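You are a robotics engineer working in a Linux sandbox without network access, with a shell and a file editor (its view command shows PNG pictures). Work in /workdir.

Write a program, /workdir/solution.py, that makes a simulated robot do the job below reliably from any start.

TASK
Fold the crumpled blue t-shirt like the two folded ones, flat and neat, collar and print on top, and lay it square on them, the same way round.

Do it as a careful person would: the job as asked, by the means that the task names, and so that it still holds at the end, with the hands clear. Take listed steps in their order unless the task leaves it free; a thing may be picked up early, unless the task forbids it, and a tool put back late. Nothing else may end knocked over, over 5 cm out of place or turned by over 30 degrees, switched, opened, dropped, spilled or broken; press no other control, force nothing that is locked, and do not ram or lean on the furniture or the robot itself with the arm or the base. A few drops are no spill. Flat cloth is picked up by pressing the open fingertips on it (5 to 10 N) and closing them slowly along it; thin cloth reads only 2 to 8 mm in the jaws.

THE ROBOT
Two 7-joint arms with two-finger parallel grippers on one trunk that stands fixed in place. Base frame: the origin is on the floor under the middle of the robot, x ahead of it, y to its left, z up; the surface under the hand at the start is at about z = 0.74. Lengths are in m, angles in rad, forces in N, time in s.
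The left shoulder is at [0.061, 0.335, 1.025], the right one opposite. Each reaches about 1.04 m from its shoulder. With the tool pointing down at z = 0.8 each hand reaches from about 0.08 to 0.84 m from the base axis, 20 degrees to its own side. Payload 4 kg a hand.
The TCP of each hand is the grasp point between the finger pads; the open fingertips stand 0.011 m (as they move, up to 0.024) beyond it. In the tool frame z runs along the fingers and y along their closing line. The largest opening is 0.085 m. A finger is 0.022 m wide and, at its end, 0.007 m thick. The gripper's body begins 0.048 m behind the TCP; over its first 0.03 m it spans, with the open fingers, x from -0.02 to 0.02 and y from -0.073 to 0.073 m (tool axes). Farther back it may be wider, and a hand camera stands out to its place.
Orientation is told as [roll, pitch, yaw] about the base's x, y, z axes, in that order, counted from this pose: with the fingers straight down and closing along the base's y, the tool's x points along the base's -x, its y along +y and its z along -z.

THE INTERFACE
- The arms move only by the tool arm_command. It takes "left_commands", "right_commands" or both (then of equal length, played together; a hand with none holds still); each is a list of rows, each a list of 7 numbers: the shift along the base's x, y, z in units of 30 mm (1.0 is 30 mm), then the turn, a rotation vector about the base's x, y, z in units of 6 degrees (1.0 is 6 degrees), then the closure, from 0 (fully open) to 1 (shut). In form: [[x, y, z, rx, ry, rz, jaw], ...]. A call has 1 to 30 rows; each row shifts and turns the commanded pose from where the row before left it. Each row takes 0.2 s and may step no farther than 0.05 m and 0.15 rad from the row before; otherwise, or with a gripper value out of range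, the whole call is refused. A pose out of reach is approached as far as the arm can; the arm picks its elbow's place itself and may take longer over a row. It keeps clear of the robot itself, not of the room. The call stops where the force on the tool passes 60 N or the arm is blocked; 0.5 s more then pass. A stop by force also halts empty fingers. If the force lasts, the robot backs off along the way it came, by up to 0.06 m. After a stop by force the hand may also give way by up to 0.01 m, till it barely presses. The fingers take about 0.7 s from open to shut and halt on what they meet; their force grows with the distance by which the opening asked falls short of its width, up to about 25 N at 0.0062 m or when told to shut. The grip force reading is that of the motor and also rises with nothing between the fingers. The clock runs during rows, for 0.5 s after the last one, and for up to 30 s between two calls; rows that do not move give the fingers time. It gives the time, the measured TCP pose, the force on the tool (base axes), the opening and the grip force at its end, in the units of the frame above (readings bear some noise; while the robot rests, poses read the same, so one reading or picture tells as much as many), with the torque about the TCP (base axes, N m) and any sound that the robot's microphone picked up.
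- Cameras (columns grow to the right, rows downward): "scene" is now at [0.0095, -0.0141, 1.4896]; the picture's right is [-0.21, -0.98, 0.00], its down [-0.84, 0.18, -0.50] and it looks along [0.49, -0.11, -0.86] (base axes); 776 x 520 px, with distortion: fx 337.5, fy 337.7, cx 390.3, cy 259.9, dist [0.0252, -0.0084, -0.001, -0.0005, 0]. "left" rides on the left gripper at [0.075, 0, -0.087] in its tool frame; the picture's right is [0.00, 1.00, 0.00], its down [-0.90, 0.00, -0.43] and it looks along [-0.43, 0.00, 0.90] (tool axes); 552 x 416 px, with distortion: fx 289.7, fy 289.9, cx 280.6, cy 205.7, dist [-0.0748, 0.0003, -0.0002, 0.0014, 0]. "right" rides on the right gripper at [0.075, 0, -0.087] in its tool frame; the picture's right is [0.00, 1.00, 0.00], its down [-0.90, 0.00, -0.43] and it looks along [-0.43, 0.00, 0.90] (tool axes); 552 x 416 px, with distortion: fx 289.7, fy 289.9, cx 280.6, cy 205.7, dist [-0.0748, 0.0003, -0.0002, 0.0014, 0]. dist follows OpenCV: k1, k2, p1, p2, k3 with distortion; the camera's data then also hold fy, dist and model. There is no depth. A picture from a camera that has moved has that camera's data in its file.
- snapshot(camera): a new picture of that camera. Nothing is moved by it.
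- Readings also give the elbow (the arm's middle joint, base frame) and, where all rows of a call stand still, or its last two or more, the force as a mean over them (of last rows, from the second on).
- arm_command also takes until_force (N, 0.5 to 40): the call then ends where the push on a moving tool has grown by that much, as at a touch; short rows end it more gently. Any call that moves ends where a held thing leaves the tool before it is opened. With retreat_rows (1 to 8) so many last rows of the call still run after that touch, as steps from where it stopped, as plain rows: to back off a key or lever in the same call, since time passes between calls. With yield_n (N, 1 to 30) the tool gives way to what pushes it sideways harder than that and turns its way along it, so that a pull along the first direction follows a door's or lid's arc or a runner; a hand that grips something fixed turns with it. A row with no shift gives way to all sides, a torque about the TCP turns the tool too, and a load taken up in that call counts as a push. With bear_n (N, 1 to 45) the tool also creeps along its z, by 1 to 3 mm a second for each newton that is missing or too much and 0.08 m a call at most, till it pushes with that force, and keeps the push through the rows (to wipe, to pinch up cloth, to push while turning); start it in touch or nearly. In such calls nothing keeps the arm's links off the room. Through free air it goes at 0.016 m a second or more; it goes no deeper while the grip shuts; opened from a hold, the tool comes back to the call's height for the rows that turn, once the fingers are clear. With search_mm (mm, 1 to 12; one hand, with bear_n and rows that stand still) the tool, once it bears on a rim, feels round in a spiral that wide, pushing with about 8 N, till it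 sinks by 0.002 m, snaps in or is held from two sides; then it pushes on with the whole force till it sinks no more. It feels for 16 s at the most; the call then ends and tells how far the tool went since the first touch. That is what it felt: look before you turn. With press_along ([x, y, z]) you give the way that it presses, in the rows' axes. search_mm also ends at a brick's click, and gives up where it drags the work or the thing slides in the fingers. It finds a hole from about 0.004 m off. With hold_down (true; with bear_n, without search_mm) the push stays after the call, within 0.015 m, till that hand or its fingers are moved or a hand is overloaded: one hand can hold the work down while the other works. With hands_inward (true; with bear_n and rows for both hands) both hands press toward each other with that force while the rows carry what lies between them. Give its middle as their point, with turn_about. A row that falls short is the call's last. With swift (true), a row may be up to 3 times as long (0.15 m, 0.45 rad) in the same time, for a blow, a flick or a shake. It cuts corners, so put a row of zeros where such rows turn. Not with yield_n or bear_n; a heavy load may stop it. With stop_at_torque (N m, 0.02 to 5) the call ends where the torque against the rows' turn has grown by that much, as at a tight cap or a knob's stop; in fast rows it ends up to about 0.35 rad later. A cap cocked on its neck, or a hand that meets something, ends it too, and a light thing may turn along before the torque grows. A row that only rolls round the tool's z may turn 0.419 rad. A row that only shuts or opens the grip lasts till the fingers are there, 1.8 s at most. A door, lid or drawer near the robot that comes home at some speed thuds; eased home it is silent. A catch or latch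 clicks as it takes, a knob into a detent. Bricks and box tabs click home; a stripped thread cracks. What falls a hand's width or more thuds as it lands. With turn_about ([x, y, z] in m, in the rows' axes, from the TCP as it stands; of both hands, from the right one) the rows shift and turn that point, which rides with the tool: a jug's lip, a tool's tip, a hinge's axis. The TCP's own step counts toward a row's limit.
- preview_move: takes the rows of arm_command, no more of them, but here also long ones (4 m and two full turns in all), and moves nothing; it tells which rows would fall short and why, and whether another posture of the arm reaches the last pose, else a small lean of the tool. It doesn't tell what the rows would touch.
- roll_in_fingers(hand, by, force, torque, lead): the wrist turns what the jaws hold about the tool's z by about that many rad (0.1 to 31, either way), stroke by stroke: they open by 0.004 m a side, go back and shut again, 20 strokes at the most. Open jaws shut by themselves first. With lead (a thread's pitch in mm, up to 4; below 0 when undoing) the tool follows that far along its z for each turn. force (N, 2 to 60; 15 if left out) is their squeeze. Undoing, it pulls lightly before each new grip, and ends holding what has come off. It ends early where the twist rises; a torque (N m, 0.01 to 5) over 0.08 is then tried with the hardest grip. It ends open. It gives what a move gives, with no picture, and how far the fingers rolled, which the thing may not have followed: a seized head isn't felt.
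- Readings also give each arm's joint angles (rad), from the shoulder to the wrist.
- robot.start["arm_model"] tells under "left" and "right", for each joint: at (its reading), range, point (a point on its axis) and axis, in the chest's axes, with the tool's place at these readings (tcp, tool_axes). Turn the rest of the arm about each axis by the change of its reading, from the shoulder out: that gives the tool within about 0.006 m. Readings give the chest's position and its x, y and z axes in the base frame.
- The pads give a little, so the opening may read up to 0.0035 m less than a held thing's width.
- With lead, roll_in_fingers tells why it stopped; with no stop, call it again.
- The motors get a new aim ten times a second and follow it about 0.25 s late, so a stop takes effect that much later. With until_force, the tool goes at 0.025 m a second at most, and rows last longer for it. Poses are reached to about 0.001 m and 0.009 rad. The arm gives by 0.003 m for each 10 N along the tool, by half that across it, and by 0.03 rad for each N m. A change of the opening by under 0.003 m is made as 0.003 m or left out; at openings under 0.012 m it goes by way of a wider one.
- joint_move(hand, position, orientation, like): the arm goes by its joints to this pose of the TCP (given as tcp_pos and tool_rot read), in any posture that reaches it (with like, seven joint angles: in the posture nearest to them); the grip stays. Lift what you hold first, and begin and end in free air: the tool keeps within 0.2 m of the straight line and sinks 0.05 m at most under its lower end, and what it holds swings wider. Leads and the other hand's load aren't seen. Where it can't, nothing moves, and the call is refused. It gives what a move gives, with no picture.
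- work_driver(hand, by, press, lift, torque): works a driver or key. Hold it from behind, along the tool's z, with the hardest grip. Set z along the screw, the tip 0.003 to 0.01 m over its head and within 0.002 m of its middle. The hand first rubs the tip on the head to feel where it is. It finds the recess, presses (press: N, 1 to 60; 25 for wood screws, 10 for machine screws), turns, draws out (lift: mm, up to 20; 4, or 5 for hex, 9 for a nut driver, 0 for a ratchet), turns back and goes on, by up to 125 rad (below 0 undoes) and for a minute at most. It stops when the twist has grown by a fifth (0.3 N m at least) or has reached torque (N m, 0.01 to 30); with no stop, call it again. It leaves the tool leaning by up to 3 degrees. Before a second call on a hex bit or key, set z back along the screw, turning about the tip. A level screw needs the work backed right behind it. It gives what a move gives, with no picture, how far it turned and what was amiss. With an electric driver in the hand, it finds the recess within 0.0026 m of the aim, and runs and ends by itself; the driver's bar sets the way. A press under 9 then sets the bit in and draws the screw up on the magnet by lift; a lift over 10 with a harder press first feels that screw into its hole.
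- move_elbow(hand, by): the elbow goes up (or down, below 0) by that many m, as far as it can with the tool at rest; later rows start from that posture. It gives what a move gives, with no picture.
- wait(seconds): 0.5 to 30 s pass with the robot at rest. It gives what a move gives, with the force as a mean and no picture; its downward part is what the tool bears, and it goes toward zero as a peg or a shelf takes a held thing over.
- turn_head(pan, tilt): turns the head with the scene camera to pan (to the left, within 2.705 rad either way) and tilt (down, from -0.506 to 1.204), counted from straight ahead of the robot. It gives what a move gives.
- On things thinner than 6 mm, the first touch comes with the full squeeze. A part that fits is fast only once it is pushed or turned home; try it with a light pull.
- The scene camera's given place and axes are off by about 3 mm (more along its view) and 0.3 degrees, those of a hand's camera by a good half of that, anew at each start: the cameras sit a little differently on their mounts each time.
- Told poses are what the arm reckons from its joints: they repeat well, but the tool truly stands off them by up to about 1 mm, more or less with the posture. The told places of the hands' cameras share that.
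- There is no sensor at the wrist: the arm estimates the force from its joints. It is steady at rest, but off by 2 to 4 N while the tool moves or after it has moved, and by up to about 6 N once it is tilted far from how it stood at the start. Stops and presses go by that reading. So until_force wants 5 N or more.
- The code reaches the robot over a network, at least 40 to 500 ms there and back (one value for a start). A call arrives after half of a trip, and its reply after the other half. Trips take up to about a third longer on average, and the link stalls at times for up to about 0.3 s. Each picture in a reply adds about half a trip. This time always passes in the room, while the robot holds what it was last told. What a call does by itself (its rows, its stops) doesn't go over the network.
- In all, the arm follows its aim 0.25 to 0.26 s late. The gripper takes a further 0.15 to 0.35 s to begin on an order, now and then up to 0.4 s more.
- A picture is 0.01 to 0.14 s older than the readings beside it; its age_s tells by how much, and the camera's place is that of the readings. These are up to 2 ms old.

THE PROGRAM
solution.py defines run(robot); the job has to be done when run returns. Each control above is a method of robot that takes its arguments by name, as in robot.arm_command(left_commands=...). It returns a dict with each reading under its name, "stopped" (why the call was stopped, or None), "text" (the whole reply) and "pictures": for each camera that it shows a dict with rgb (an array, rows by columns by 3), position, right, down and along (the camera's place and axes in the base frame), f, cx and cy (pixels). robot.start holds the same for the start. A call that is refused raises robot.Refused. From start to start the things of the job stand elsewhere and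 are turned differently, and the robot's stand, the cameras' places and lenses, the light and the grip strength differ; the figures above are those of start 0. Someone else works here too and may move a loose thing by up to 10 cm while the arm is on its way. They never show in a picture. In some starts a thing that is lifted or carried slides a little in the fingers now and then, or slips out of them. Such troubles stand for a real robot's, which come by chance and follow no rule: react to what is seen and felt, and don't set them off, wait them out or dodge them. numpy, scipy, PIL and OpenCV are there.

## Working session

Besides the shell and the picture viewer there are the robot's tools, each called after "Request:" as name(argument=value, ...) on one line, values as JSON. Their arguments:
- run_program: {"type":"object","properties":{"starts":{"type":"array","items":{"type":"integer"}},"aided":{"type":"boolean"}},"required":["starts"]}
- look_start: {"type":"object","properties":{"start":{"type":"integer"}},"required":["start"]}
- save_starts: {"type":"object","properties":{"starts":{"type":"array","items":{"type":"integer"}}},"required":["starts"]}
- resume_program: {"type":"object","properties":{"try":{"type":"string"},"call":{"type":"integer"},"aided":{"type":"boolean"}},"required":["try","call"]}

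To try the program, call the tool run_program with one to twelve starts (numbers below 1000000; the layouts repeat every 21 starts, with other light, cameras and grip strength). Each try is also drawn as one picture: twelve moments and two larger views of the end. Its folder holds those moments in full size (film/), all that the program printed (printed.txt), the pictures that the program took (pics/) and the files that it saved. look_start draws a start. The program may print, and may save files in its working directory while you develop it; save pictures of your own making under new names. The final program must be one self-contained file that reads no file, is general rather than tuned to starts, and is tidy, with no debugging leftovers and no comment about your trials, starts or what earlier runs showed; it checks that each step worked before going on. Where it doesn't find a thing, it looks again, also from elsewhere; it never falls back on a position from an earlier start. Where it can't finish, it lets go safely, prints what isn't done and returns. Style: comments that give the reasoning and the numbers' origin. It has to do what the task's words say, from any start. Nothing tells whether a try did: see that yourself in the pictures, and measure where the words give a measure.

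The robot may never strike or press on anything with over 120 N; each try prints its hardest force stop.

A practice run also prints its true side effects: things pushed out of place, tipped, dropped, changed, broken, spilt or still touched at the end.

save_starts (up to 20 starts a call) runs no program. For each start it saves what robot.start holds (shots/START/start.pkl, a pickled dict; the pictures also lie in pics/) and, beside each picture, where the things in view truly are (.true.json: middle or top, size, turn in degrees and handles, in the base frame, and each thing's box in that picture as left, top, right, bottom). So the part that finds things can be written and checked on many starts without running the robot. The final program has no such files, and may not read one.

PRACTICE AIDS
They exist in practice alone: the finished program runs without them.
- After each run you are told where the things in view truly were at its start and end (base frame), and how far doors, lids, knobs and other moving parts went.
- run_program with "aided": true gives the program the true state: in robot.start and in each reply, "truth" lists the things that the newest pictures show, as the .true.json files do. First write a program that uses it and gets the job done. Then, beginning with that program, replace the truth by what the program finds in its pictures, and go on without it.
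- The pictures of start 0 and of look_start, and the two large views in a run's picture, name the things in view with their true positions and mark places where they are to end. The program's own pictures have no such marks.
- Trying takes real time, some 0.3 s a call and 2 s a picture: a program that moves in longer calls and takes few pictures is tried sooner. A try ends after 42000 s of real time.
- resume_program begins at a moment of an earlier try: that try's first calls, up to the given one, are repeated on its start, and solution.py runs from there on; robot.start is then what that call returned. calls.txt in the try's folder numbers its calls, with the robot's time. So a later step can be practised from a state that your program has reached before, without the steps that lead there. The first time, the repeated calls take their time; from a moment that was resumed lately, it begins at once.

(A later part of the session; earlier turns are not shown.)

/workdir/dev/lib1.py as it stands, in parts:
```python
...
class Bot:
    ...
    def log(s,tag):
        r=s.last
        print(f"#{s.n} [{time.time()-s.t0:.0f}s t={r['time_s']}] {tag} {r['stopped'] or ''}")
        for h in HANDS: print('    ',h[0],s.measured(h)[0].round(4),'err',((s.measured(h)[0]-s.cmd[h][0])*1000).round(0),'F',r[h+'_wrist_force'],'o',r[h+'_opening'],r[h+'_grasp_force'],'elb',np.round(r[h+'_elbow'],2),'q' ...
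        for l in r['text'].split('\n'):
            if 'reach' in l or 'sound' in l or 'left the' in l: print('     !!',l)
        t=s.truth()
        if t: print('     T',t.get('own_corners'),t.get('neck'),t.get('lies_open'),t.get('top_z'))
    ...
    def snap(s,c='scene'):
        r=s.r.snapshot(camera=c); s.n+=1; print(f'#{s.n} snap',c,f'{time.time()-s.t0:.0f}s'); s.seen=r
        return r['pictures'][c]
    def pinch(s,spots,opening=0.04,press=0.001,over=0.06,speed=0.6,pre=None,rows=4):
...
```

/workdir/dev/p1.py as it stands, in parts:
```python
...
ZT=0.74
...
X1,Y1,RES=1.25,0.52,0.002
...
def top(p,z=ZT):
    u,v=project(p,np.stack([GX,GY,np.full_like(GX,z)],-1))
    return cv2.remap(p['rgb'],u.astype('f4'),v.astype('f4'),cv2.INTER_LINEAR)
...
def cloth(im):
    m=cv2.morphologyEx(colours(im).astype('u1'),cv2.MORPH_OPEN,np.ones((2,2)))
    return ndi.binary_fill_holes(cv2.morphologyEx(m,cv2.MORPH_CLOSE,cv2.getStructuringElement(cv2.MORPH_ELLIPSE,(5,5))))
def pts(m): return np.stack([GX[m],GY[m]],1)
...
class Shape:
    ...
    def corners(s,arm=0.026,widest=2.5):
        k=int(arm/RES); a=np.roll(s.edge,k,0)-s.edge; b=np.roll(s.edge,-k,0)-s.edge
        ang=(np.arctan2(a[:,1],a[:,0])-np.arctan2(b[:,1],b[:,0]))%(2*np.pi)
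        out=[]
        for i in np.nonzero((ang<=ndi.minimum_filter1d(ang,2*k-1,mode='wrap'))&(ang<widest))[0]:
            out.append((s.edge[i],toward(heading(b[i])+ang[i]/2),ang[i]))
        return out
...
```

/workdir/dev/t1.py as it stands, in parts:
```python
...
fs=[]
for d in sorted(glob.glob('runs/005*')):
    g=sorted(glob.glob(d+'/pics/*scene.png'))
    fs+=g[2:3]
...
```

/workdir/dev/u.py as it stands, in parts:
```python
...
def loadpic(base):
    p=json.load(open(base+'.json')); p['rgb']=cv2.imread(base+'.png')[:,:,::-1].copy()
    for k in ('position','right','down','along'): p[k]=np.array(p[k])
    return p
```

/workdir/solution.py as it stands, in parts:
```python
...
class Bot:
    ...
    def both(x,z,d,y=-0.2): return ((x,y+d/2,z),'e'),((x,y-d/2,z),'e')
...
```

View /workdir/dev/m.jpg

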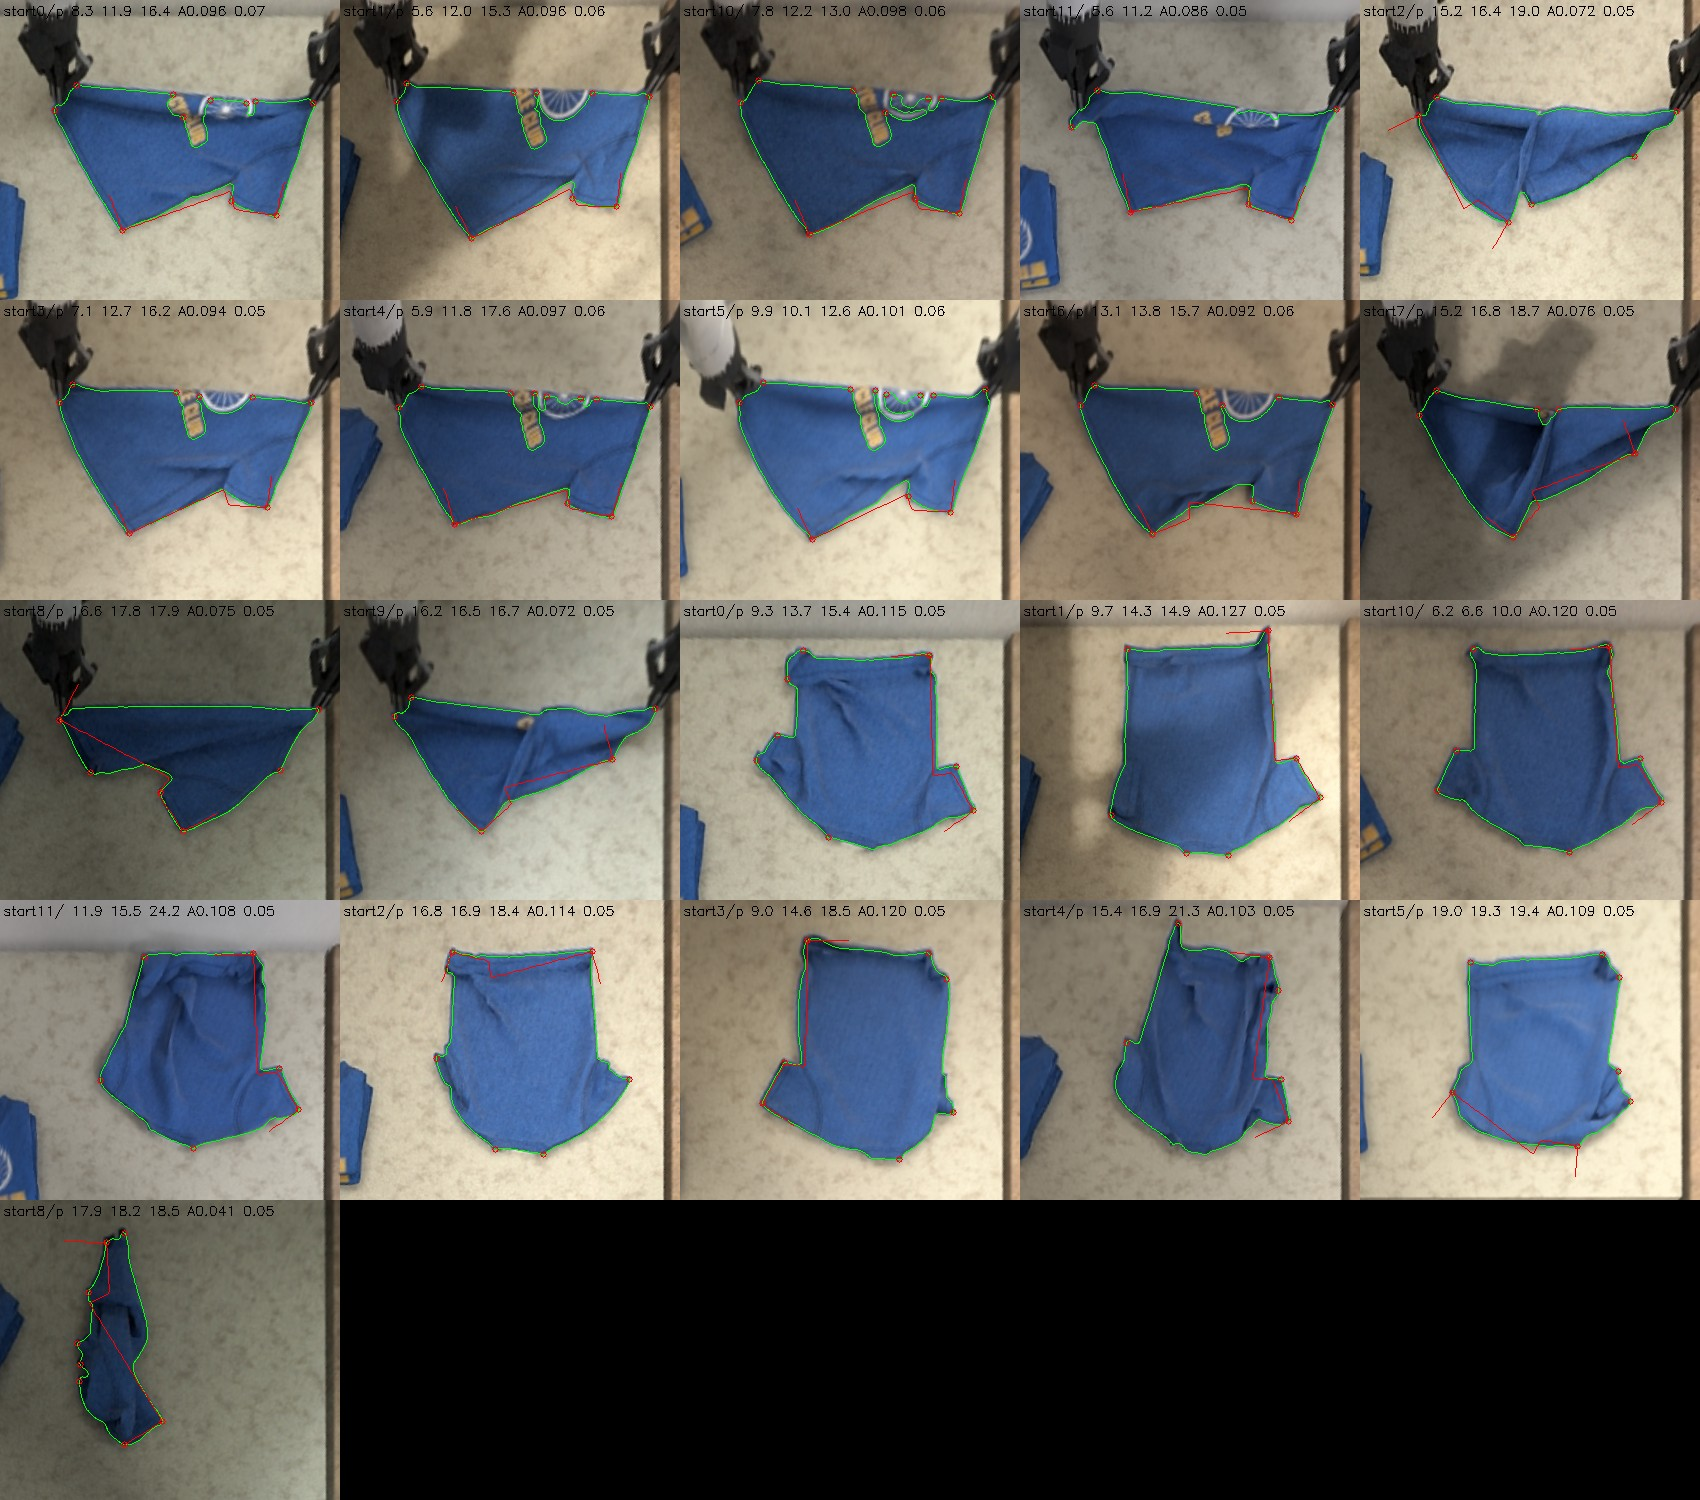

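```bash
cd /workdir; cat > dev/t2.py <<'E'
import sys,glob,json; sys.path.insert(0,'dev')
from p1 import *
ims=[]
def px(q): return np.stack([(Y1-q[...,1])/RES,(X1-q[...,0])/RES],-1).round().astype(int)
for k in range(20):
    s0=pickle.load(open(f'shots/{k}/start.pkl','rb')); p=s0['pictures']['scene']
    tr=json.load(open(glob.glob(f'shots/{k}/pics/*scene.true.json')[0]))
    if k==0: print(tr)
    im=top(p,ZT+0.003); m=cloth(im)
    lab,n=ndi.label(m); best=max((lab==i for i in range(1,n+1) if -0.3<pts(lab==i).mean(0)[1]<0.05),key=lambda k:k.sum())
    s=Shape(best); im=im[:,:,::-1].copy()
    cv2.polylines(im,[px(s.edge)],True,(0,255,0),1)
    for c in s.corners():
        cv2.circle(im,tuple(px(c[0])),2,(0,0,255),1); cv2.putText(im,f'{c[2]:.1f}',tuple(px(c[0]+0.02*-c[1])),0,0.3,(0,0,255),1)
    cx=int(px(s.centre)[1]); im=im[cx-90:cx+90,60:420]
    cv2.putText(im,str(k),(3,15),0,0.45,(0,0,0),1); ims.append(im)
cv2.imwrite('dev/m.jpg',np.vstack([np.hstack(ims[i:i+4]) for i in range(0,len(ims),4)]),[1,92])
print(s0['arm_model']['left'])
E
python3 dev/t2.py
```

```text
{'time_s': 0.0, 'things': [{'name': 'blue t-shirt', 'centre': [0.405, -0.12, 0.765], 'corners': [[0.524, -0.055, 0.745], [0.408, 0.009, 0.761], [0.322, -0.183, 0.751], [0.385, -0.237, 0.758]], 'top_z': 0.813, 'own_corners': [[0.338, -0.109, 0.742], [0.399, -0.144, 0.767], [0.397, -0.037, 0.741], [0.37, -0.192, 0.741]], 'lies_open': 0.21, 'neck': [0.487, -0.061, 0.741], 'box': [346, 232, 451, 303]}, {'name': 'folded blue t-shirt', 'centre': [0.44, 0.208, 0.771], 'size': [0.189, 0.229, 0.021], 'yaw': -90.0, 'tilt': 0, 'foot_top_z': [0.761, 0.782], 'box': [220, 237, 301, 327]}, {'name': 'folded blue t-shirt', 'centre': [0.439, 0.199, 0.75], 'size': [0.189, 0.229, 0.021], 'yaw': -92.0, 'tilt': 0, 'foot_top_z':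 [0.738, 0.762], 'box': [228, 247, 303, 331]}]}
{'at': [-0.04835, 0.43529, -0.50632, 1.41843, 0.21171, 1.34163, 2.67489], 'range': [[-3.05433, 3.05433], [-2.19911, 2.19911], [-3.05433, 3.05433], [0.03491, 2.53073], [-3.05433, 3.05433], [-2.04204, 2.04204], [-3.05433, 3.05433]], 'point': [[0.06, 0.33, -0.1284], [0.0597, 0.3354, 0.0], [0.1481, 0.346, 0.1908], [0.2341, 0.3446, 0.3828], [0.4129, 0.2476, 0.3368], [0.505, 0.2011, 0.3128], [0.505, 0.2009, 0.1453]], 'axis': [[0.0, 0.0, -1.0], [-0.0482, 0.9988, 0.0], [0.4212, 0.0203, 0.9067], [0.397, 0.8948, -0.2045], [0.8699, -0.4379, -0.227], [0.4496, 0.8932, 0.0002], [0.0003, 0.0001, -1.0]], 'slides': [False, False, False, False, False, False, False], 'tcp': [0.505, 0.2009, 0.0033], 'tool_axes': [[-1.0, -0.0003, -0.0003], [-0.0003, 1.0, 0.0], [0.0003, 0.0001, -1.0]]}
```

View /workdir/dev/m.jpg

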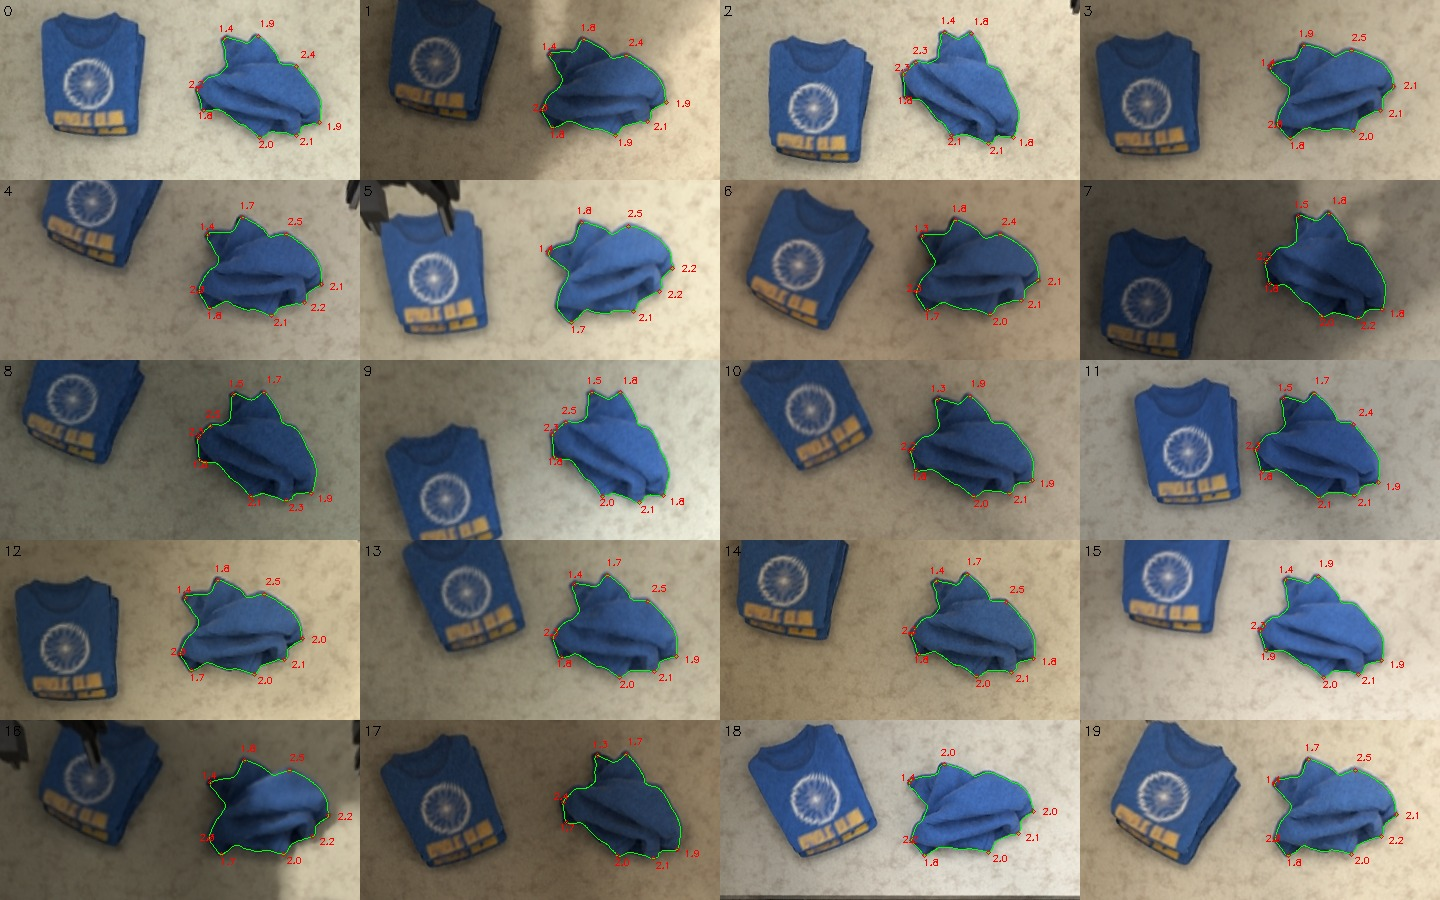

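```bash
cd /workdir; cat > dev/a_base.py <<'E'
"""Folds the crumpled blue t-shirt and lays it on the pile of folded ones."""
import cv2
import numpy as np
from scipy import ndimage as ndi
from scipy.spatial import cKDTree
from scipy.spatial.transform import Rotation

HANDS = ("left", "right")
TABLE = 0.74        # height of the table top, as given


# ---------------------------------------------------------------- plane geometry

def unit(v):
    return np.asarray(v, float) / np.linalg.norm(v)


def dist(a, b):
    return np.linalg.norm(np.asarray(a, float) - b, axis=-1)


def heading(v):
    return np.arctan2(v[1], v[0])


def toward(angle):
    return np.array([np.cos(angle), np.sin(angle)])


def wrap(angle):
    return (angle + np.pi) % (2 * np.pi) - np.pi


def leftward(v):
    return np.array([-v[1], v[0]])


def above(xy, height):
    return np.array([xy[0], xy[1], TABLE + height])


def resample(line, step):
    """Points at equal steps along a polyline."""
    line = np.asarray(line, float)
    run = np.r_[0, np.cumsum(dist(line[1:], line[:-1]))]
    at = np.arange(0, run[-1], step)
    return np.stack([np.interp(at, run, line[:, 0]), np.interp(at, run, line[:, 1])], 1)


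def other(hand):
    return HANDS[1 - HANDS.index(hand)]

E
cat > dev/b_arms.py <<'E'

# ---------------------------------------------------------------- the arms

SHOULDER_AT = {"left": np.array([0.061, 0.335, 1.025]), "right": np.array([0.061, -0.335, 1.025])}
UPPER_ARM, FOREARM = 0.421, 0.314       # link lengths, from robot.start["arm_model"]
TIP = 0.024                             # the shut fingertips stand this far beyond the TCP
WRIST = 0.3095 + TIP                    # from the fingertips to the wrist's centre
JAWS = 0.085                            # largest opening
TOOL_DOWN = Rotation.from_matrix(np.diag([-1.0, 1.0, -1.0]))
# Balls that cover a hand: distance behind the fingertips, offset to the camera's side, radius.
HAND_BALLS = np.array([(0.03, 0, 0.025), (0.09, 0, 0.055), (0.16, 0, 0.045), (0.24, 0, 0.05),
                       (WRIST, 0, 0.055), (0.111, 0.075, 0.025), (0.19, 0.055, 0.04)])
BALL_RADII = np.r_[HAND_BALLS[:, 2], 0.05, 0.05, 0.06]


def tool_axes(azimuth, lean):
    """The tool's x (camera side) and z when it leans toward an azimuth about its closing line.

    Both fingertips then stay level, so a leaning hand can still pinch on the table.
    """
    c, s = np.cos(azimuth), np.sin(azimuth)
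    return (np.stack([np.cos(lean) * c, np.cos(lean) * s, np.sin(lean)], -1),
            np.stack([np.sin(lean) * c, np.sin(lean) * s, -np.cos(lean)], -1))


def tool_rotation(azimuth, lean):
    x, z = tool_axes(azimuth, lean)
    return Rotation.from_matrix(np.stack([x, np.cross(z, x), z], 1))


def postures(hand, tip, azimuth, lean):
    """For arrays of azimuths and leans: the balls covering the arm (elbow up), and its strain."""
    x, z = tool_axes(azimuth, lean)
    balls = tip - HAND_BALLS[:, :1] * z[:, None] + HAND_BALLS[:, 1:2] * x[:, None]
    wrist = tip - WRIST * z
    length = dist(wrist, SHOULDER_AT[hand])[:, None]
    line = (wrist - SHOULDER_AT[hand]) / length
    up = np.array([0, 0, 1.0]) - line * line[:, 2:]
    foot = (UPPER_ARM ** 2 - FOREARM ** 2 + length ** 2) / (2 * length)
    rise = np.sqrt(np.maximum(UPPER_ARM ** 2 - foot ** 2, 0))
    elbow = SHOULDER_AT[hand] + foot * line + rise * up / dist(up, 0)[:, None]
    forearm = wrist[:, None] + np.array([0.33, 0.67, 1.0])[:, None] * (elbow - wrist)[:, None]
    bend = np.arccos(np.clip(np.sum((wrist - elbow) * z, -1) / dist(wrist, elbow), -1, 1))
    # The arm is straight at 0.735 m and its wrist bends by 2.04 rad at most: stay short of both.
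    strain = (np.maximum(length[:, 0] - 0.695, 0) / 0.02) ** 2 + (np.maximum(bend - 1.75, 0) / 0.1) ** 2
    strain += (np.maximum(0.32 - length[:, 0], 0) / 0.04) ** 2
    return np.concatenate([balls, forearm], 1), strain


def choose_leans(poses, tips, wanted=None):
    """Azimuth and lean for the hands in tips: within reach, clear of each other, little changed."""
    options = {}
    for hand in HANDS:
        now = poses[hand]
        if hand in tips:
            tip = np.asarray(tips[hand], float)
            radial = heading(tip - SHOULDER_AT[hand])
            azimuth, lean = (a.ravel() for a in np.meshgrid(radial + np.arange(-1.2, 1.21, 0.12),
                                                            np.arange(0, 1.5, 0.06)))
            balls, cost = postures(hand, tip, azimuth, lean)
            cost = cost + 0.6 * lean ** 2 + 0.3 * (lean - now[4]) ** 2 + 0.2 * (azimuth - radial) ** 2
            cost += 0.5 * (azimuth - (wanted or {}).get(hand, now[3])) ** 2
            best = np.argsort(cost)[:160]
            options[hand] = azimuth[best], lean[best], balls[best], cost[best]
        else:
            options[hand] = now[3:4], now[4:5], postures(hand, now[:3], now[3:4], now[4:5])[0], np.zeros(1)
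    a, b = (options[hand][2].reshape(-1, 3) for hand in HANDS)
    apart = np.sqrt(np.maximum((a * a).sum(1)[:, None] + (b * b).sum(1) - 2 * a @ b.T, 0))
    count = len(BALL_RADII)
    apart = apart.reshape(-1, count, len(b) // count, count) - BALL_RADII[:, None, None] - BALL_RADII
    crowding = (np.maximum(0.05 - apart.min((1, 3)), 0) / 0.02) ** 2
    cost = options["left"][3][:, None] + options["right"][3] + crowding
    picks = np.unravel_index(np.argmin(cost), cost.shape)
    return {hand: (options[hand][0][i], options[hand][1][i]) for hand, i in zip(HANDS, picks) if hand in tips}


class Arms:
    """Keeps each hand's commanded pose as [x, y, z of the fingertips, azimuth, lean, opening].

    Moves are queued with to() and by() and then played in as few calls as possible by run().
    """

    def __init__(self, robot):
        self.robot, self.reading = robot, robot.start
        self.pose, self.rotation, self.queue, self.used = {}, {}, [], set()
        for hand in HANDS:
            opening = self.opening(hand)
            self.sync(hand, opening if opening > 0.015 else 0.0)

    def opening(self, hand):
        return self.reading[hand + "_opening"]

    def measured(self, hand):
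        rotation = Rotation.from_euler("xyz", self.reading[hand + "_tool_rot"]) * TOOL_DOWN
        return self.reading[hand + "_tcp_pos"] + rotation.apply([0, 0, TIP]), rotation

    def sync(self, hand, opening):
        """Takes the measured pose as the commanded one, as the robot does after a stop."""
        tip, self.rotation[hand] = self.measured(hand)
        x, y, z = self.rotation[hand].as_matrix().T
        self.pose[hand] = np.r_[tip, np.arctan2(-y[0], y[1]), np.arctan2(x[2], -z[2]), opening]

    def last(self):
        return self.queue[-1] if self.queue else self.pose

    def tip(self, hand):
        return self.last()[hand][:3].copy()

    def append(self, goals, speed, rows):
        start = self.last()
        if rows is None:
            # A row takes 0.2 s; it may turn 0.15 rad, or more if the call is swift (over 0.25 m/s).
            rows = 1
            for hand, goal in goals.items():
                turn = dist(goal[3:5], start[hand][3:5])
                length = dist(goal[:3], start[hand][:3]) + TIP * turn
                rows = max(rows, int(np.ceil(max(length / (0.2 * speed), turn / max(0.14, 0.5 * speed)))))
        for part in np.arange(1, rows + 1) / rows:
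            self.queue.append({h: start[h] + part * (goals.get(h, start[h]) - start[h]) for h in HANDS})
        self.used |= set(goals)

    def to(self, tips, speed=0.3, rows=None, opening=None, leans=None, azimuths=None):
        """Queues a straight move of the fingertips; the leans are chosen here unless given."""
        start = self.last()
        leans = leans or choose_leans(start, tips, azimuths)
        self.append({h: np.r_[tips[h], leans[h], start[h][5] if opening is None else opening] for h in tips},
                    speed, rows)

    def by(self, hands, shift, speed=0.3, rows=None, opening=None):
        """Queues the same shift for these hands, with their leans kept."""
        self.to({h: self.tip(h) + shift for h in hands}, speed, rows, opening,
                {h: self.last()[h][3:5] for h in hands})

    def run(self, **options):
        """Plays the queue. False if the robot stopped or fell short; the rest is then dropped."""
        queue, hands, self.queue, self.used = self.queue, self.used, [], set()
        for first in range(0, len(queue), 30):
            rows = {hand: [] for hand in hands}
            for poses in queue[first:first + 30]:
                for hand in hands:
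                    pose, rotation = poses[hand], tool_rotation(*poses[hand][3:5])
                    shift = (pose[:3] - rotation.apply([0, 0, TIP])
                             - self.pose[hand][:3] + self.rotation[hand].apply([0, 0, TIP]))
                    turn = (rotation * self.rotation[hand].inv()).as_rotvec()
                    closure = np.clip(1 - pose[5] / JAWS, 0, 1)
                    rows[hand].append(np.r_[shift / 0.03, turn / np.radians(6), closure].round(6).tolist())
                    self.pose[hand], self.rotation[hand] = pose, rotation
            steps = np.vstack(list(rows.values()))
            swift = dist(steps[:, :3], 0).max() * 0.03 > 0.0495 or dist(steps[:, 3:6], 0).max() > 1.42
            self.reading = self.robot.arm_command(**{h + "_commands": r for h, r in rows.items()},
                                                  **(dict(options, swift=True) if swift else options))
            astray = [h for h in hands
                      if self.reading["stopped"] or dist(self.measured(h)[0], self.pose[h][:3]) > 0.015]
            for hand in astray:
                self.sync(hand, self.pose[hand][5])
            if astray:
                return False
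        return True

    def swing_to(self, hand, tip, azimuth, lean, joints):
        """Goes by the joints to a pose, in the posture nearest to these joint angles."""
        rotation = tool_rotation(azimuth, lean)
        self.reading = self.robot.joint_move(
            hand=hand, position=(tip - rotation.apply([0, 0, TIP])).tolist(),
            orientation=(rotation * TOOL_DOWN.inv()).as_euler("xyz").tolist(), like=joints)
        self.sync(hand, self.pose[hand][5])

E
cat > dev/c_see.py <<'E'

# ---------------------------------------------------------------- seeing

# Pictures are resampled into a view from above. A cell is about a pixel of the scene camera.
CELL, FAR_X, LEFT_Y = 0.002, 1.25, 0.52
GRID = np.stack(np.meshgrid(np.arange(FAR_X, 0.10, -CELL), np.arange(LEFT_Y, -0.56, -CELL), indexing="ij"), -1)


def project(picture, points):
    """Pixel columns and rows of points in the base frame, with OpenCV's lens distortion."""
    ray = points - np.asarray(picture["position"])
    depth = np.maximum(ray @ np.asarray(picture["along"]), 1e-3)
    x, y = ray @ np.asarray(picture["right"]) / depth, ray @ np.asarray(picture["down"]) / depth
    k1, k2, p1, p2, k3 = picture["dist"]
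    r2 = x * x + y * y
    gain = 1 + r2 * (k1 + r2 * (k2 + r2 * k3))
    column = (x * gain + 2 * p1 * x * y + p2 * (r2 + 2 * x * x)) * picture["f"] + picture["cx"]
    row = (y * gain + p1 * (r2 + 2 * y * y) + 2 * p2 * x * y) * picture["fy"] + picture["cy"]
    return np.where(r2 < 3, column, -1e4), np.where(r2 < 3, row, -1e4)


def top_view(picture, height):
    """The picture as seen from above, true to scale for what lies at this height over the table."""
    column, row = project(picture, np.dstack([GRID, np.full(GRID.shape[:2], TABLE + height)]))
    return cv2.remap(picture["rgb"], column.astype("f4"), row.astype("f4"), cv2.INTER_LINEAR)


def disc(radius):
    size = 2 * int(round(radius / CELL)) + 1
    return cv2.getStructuringElement(cv2.MORPH_ELLIPSE, (size, size))


def morph(mask, operation, radius):
    return cv2.morphologyEx(mask.astype("u1"), operation, disc(radius)) > 0


def cells(points):
    """Column and row in the top view."""
    points = np.asarray(points)
    return np.stack([LEFT_Y - points[..., 1], FAR_X - points[..., 0]], -1) / CELL


def region(polygon):
    mask = np.zeros(GRID.shape[:2], "u1")
    return cv2.fillPoly(mask, [np.round(cells(polygon) * 16).astype("i4")], 1, shift=4) > 0


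class View:
    """Masks of the cloth and of its print in a top view."""

    def __init__(self, picture, height):
        self.rgb = top_view(picture, height)
        smooth = cv2.GaussianBlur(self.rgb.astype("f4"), (0, 0), 0.7) + 3
        # Blue over red cancels light and shade; taking off the table's value cancels the colour cast.
        blueness = np.log(smooth[..., 2] / smooth[..., 0])
        near_cloth = morph(blueness > 0.5, cv2.MORPH_DILATE, 0.04) & ~morph(blueness > 0.2, cv2.MORPH_DILATE, 0.01)
        near_cloth &= self.rgb.any(-1)
        if near_cloth.any():
            blueness -= np.median(blueness[near_cloth])
        # The cloth is about 1.2 bluer than the table; a pixel half on each reads 0.45.
        self.blue = morph((blueness > 0.45) & (smooth[..., 2] > 1.08 * smooth[..., 1]), cv2.MORPH_OPEN, CELL)
        within = morph(self.blue, cv2.MORPH_CLOSE, 0.04)
        self.yellow = within & (blueness < -0.3)
        whitish = morph(within & (blueness > 0.15), cv2.MORPH_OPEN, 2 * CELL)
        self.cloth = ndi.binary_fill_holes(morph(self.blue | self.yellow | whitish, cv2.MORPH_CLOSE, 2 * CELL))
        self.grey = smooth.mean(-1)
        self.red = smooth[..., 0]


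def pieces(mask, least):
    """The connected parts of a mask with at least this area, the largest first."""
    labels, _ = ndi.label(mask)
    sizes = np.bincount(labels.ravel())[1:] * CELL ** 2
    return [labels == i + 1 for i in np.argsort(-sizes) if sizes[i] >= least]


class Outline:
    """The outline of a mask, counter-clockwise, with its corners."""

    def __init__(self, mask):
        self.mask, self.points = mask, GRID[mask]
        self.centre, self.area = self.points.mean(0), mask.sum() * CELL ** 2
        contours = cv2.findContours(mask.astype("u1"), cv2.RETR_EXTERNAL, cv2.CHAIN_APPROX_NONE)[0]
        column, row = max(contours, key=len)[:, 0].T
        edge = ndi.gaussian_filter1d(GRID[row, column], 1.0, axis=0, mode="wrap")
        if cv2.contourArea(edge.astype("f4"), True) < 0:
            edge = edge[::-1]
        self.edge = resample(np.vstack([edge, edge[:1]]), CELL)
        self.tree = cKDTree(self.edge)

    def corners(self, arm=0.026, widest=2.4):
        """(point, inward direction, angle) wherever the outline is sharpest, over arms this long."""
        k = int(arm / CELL)
        back, ahead = (np.roll(self.edge, shift, 0) - self.edge for shift in (k, -k))
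        angle = (heading(back.T) - heading(ahead.T)) % (2 * np.pi)
        sharpest = (angle <= ndi.minimum_filter1d(angle, 2 * k - 1, mode="wrap")) & (angle < widest)
        return [(self.edge[i], toward(heading(ahead[i]) + angle[i] / 2), angle[i]) for i in np.nonzero(sharpest)[0]]

    def gap(self, points):
        return self.tree.query(points)[0]


def front_edge(picture, before):
    """The table's front edge: the first long step from bright to dark, coming from x = before."""
    grey = np.log(cv2.GaussianBlur(top_view(picture, 0).astype("f4").mean(2), (0, 0), 1) + 8)
    step = np.median((grey[:-4] - grey[4:])[:, np.abs(GRID[0, :, 1]) < 0.3], axis=1)
    x = GRID[2:-2, 0, 0]
    found = np.nonzero((x < before) & (step > 0.15))[0]
    return x[found[0] + np.argmax(step[found[0]:found[0] + 4])] if len(found) else None

E
cat > dev/t3.py <<'E'
import sys,glob,json,time; sys.path.insert(0,'dev')
exec(''.join(open(f'dev/{n}.py').read() for n in ('a_base','b_arms','c_see')))
from u import loadpic
ims=[]; fs=[]
for d in sorted(glob.glob('runs/005*')):
    g=sorted(glob.glob(d+'/pics/*scene.png'))
    fs+=g[2:3]
for f in fs:
    p=loadpic(f[:-4]); t=time.time(); v=View(p,0.003); t=time.time()-t
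    im=v.rgb[:,:,::-1].copy()
    for m in pieces(v.cloth,0.01):
        s=Outline(m); cv2.polylines(im,[cells(s.edge).round().astype(int)],True,(0,255,0),1)
        for c in s.corners(): cv2.circle(im,tuple(cells(c[0]).round().astype(int)),3,(0,0,255),1)
    im[v.yellow]=(0,0,255)
    im=im[100:500,60:]
    cv2.putText(im,f[9:17]+f' {t:.2f}',(3,15),0,0.45,(0,0,0),1); ims.append(im)
cv2.imwrite('dev/m.jpg',np.vstack([np.hstack(ims[i:i+4]) for i in range(0,len(ims),4)]),[1,90])
P={'left':np.array([0.45,0.22,1.12,0,0.2,0]),'right':np.array([0.4,-0.45,1.08,0,0.2,0])}
for tips in ({'left':(0.43,-0.42,0.75),'right':(0.6,-0.42,0.75)},{'left':(0.67,-0.42,0.75),'right':(0.84,-0.42,0.75)},{'left':(0.67,0,0.75),'right':(0.84,0,0.75)},{'left':(0.33,0,1.24),'right':(0.33,-0.33,1.24)},{'left':(0.6,0.33,0.8),'right':(0.6,0.16,0.8)},{'left':(0.83,0.33,1.03),'right':(0.83,0.16,1.03)}):
    t=time.time(); r=choose_leans(P,tips); print(tips,{h:np.round(r[h],2) for h in r},time.time()-t,[postures(h,np.array(tips[h]),np.array([r[h][0]]),np.array([r[h][1]]))[1].round(1) for h in r])
E
python3 dev/t3.py
```

```text
{'left': (0.43, -0.42, 0.75), 'right': (0.6, -0.42, 0.75)} {'left': array([-0.64,  0.54]), 'right': array([-0.04,  0.06])} 0.10696029663085938 [array([0.]), array([0.])]
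{'left': (0.67, -0.42, 0.75), 'right': (0.84, -0.42, 0.75)} {'left': array([-0.77,  1.02]), 'right': array([0.01, 0.3 ])} 0.06627559661865234 [array([0.]), array([0.])]
{'left': (0.67, 0, 0.75), 'right': (0.84, 0, 0.75)} {'left': array([-0.14,  0.66]), 'right': array([0.53, 0.48])} 0.06017255783081055 [array([0.]), array([0.])]
{'left': (0.33, 0, 1.24), 'right': (0.33, -0.33, 1.24)} {'left': array([-0.29,  0.3 ]), 'right': array([0.02, 0.24])} 0.05500459671020508 [array([0.]), array([0.])]
{'left': (0.6, 0.33, 0.8), 'right': (0.6, 0.16, 0.8)} {'left': array([-0.01,  0.06]), 'right': array([0.26, 0.18])} 0.06145787239074707 [array([0.]), array([0.])]
{'left': (0.83, 0.33, 1.03), 'right': (0.83, 0.16, 1.03)} {'left': array([-0.01,  0.48]), 'right': array([0.33, 0.9 ])} 0.06016707420349121 [array([0.]), array([0.])]
```

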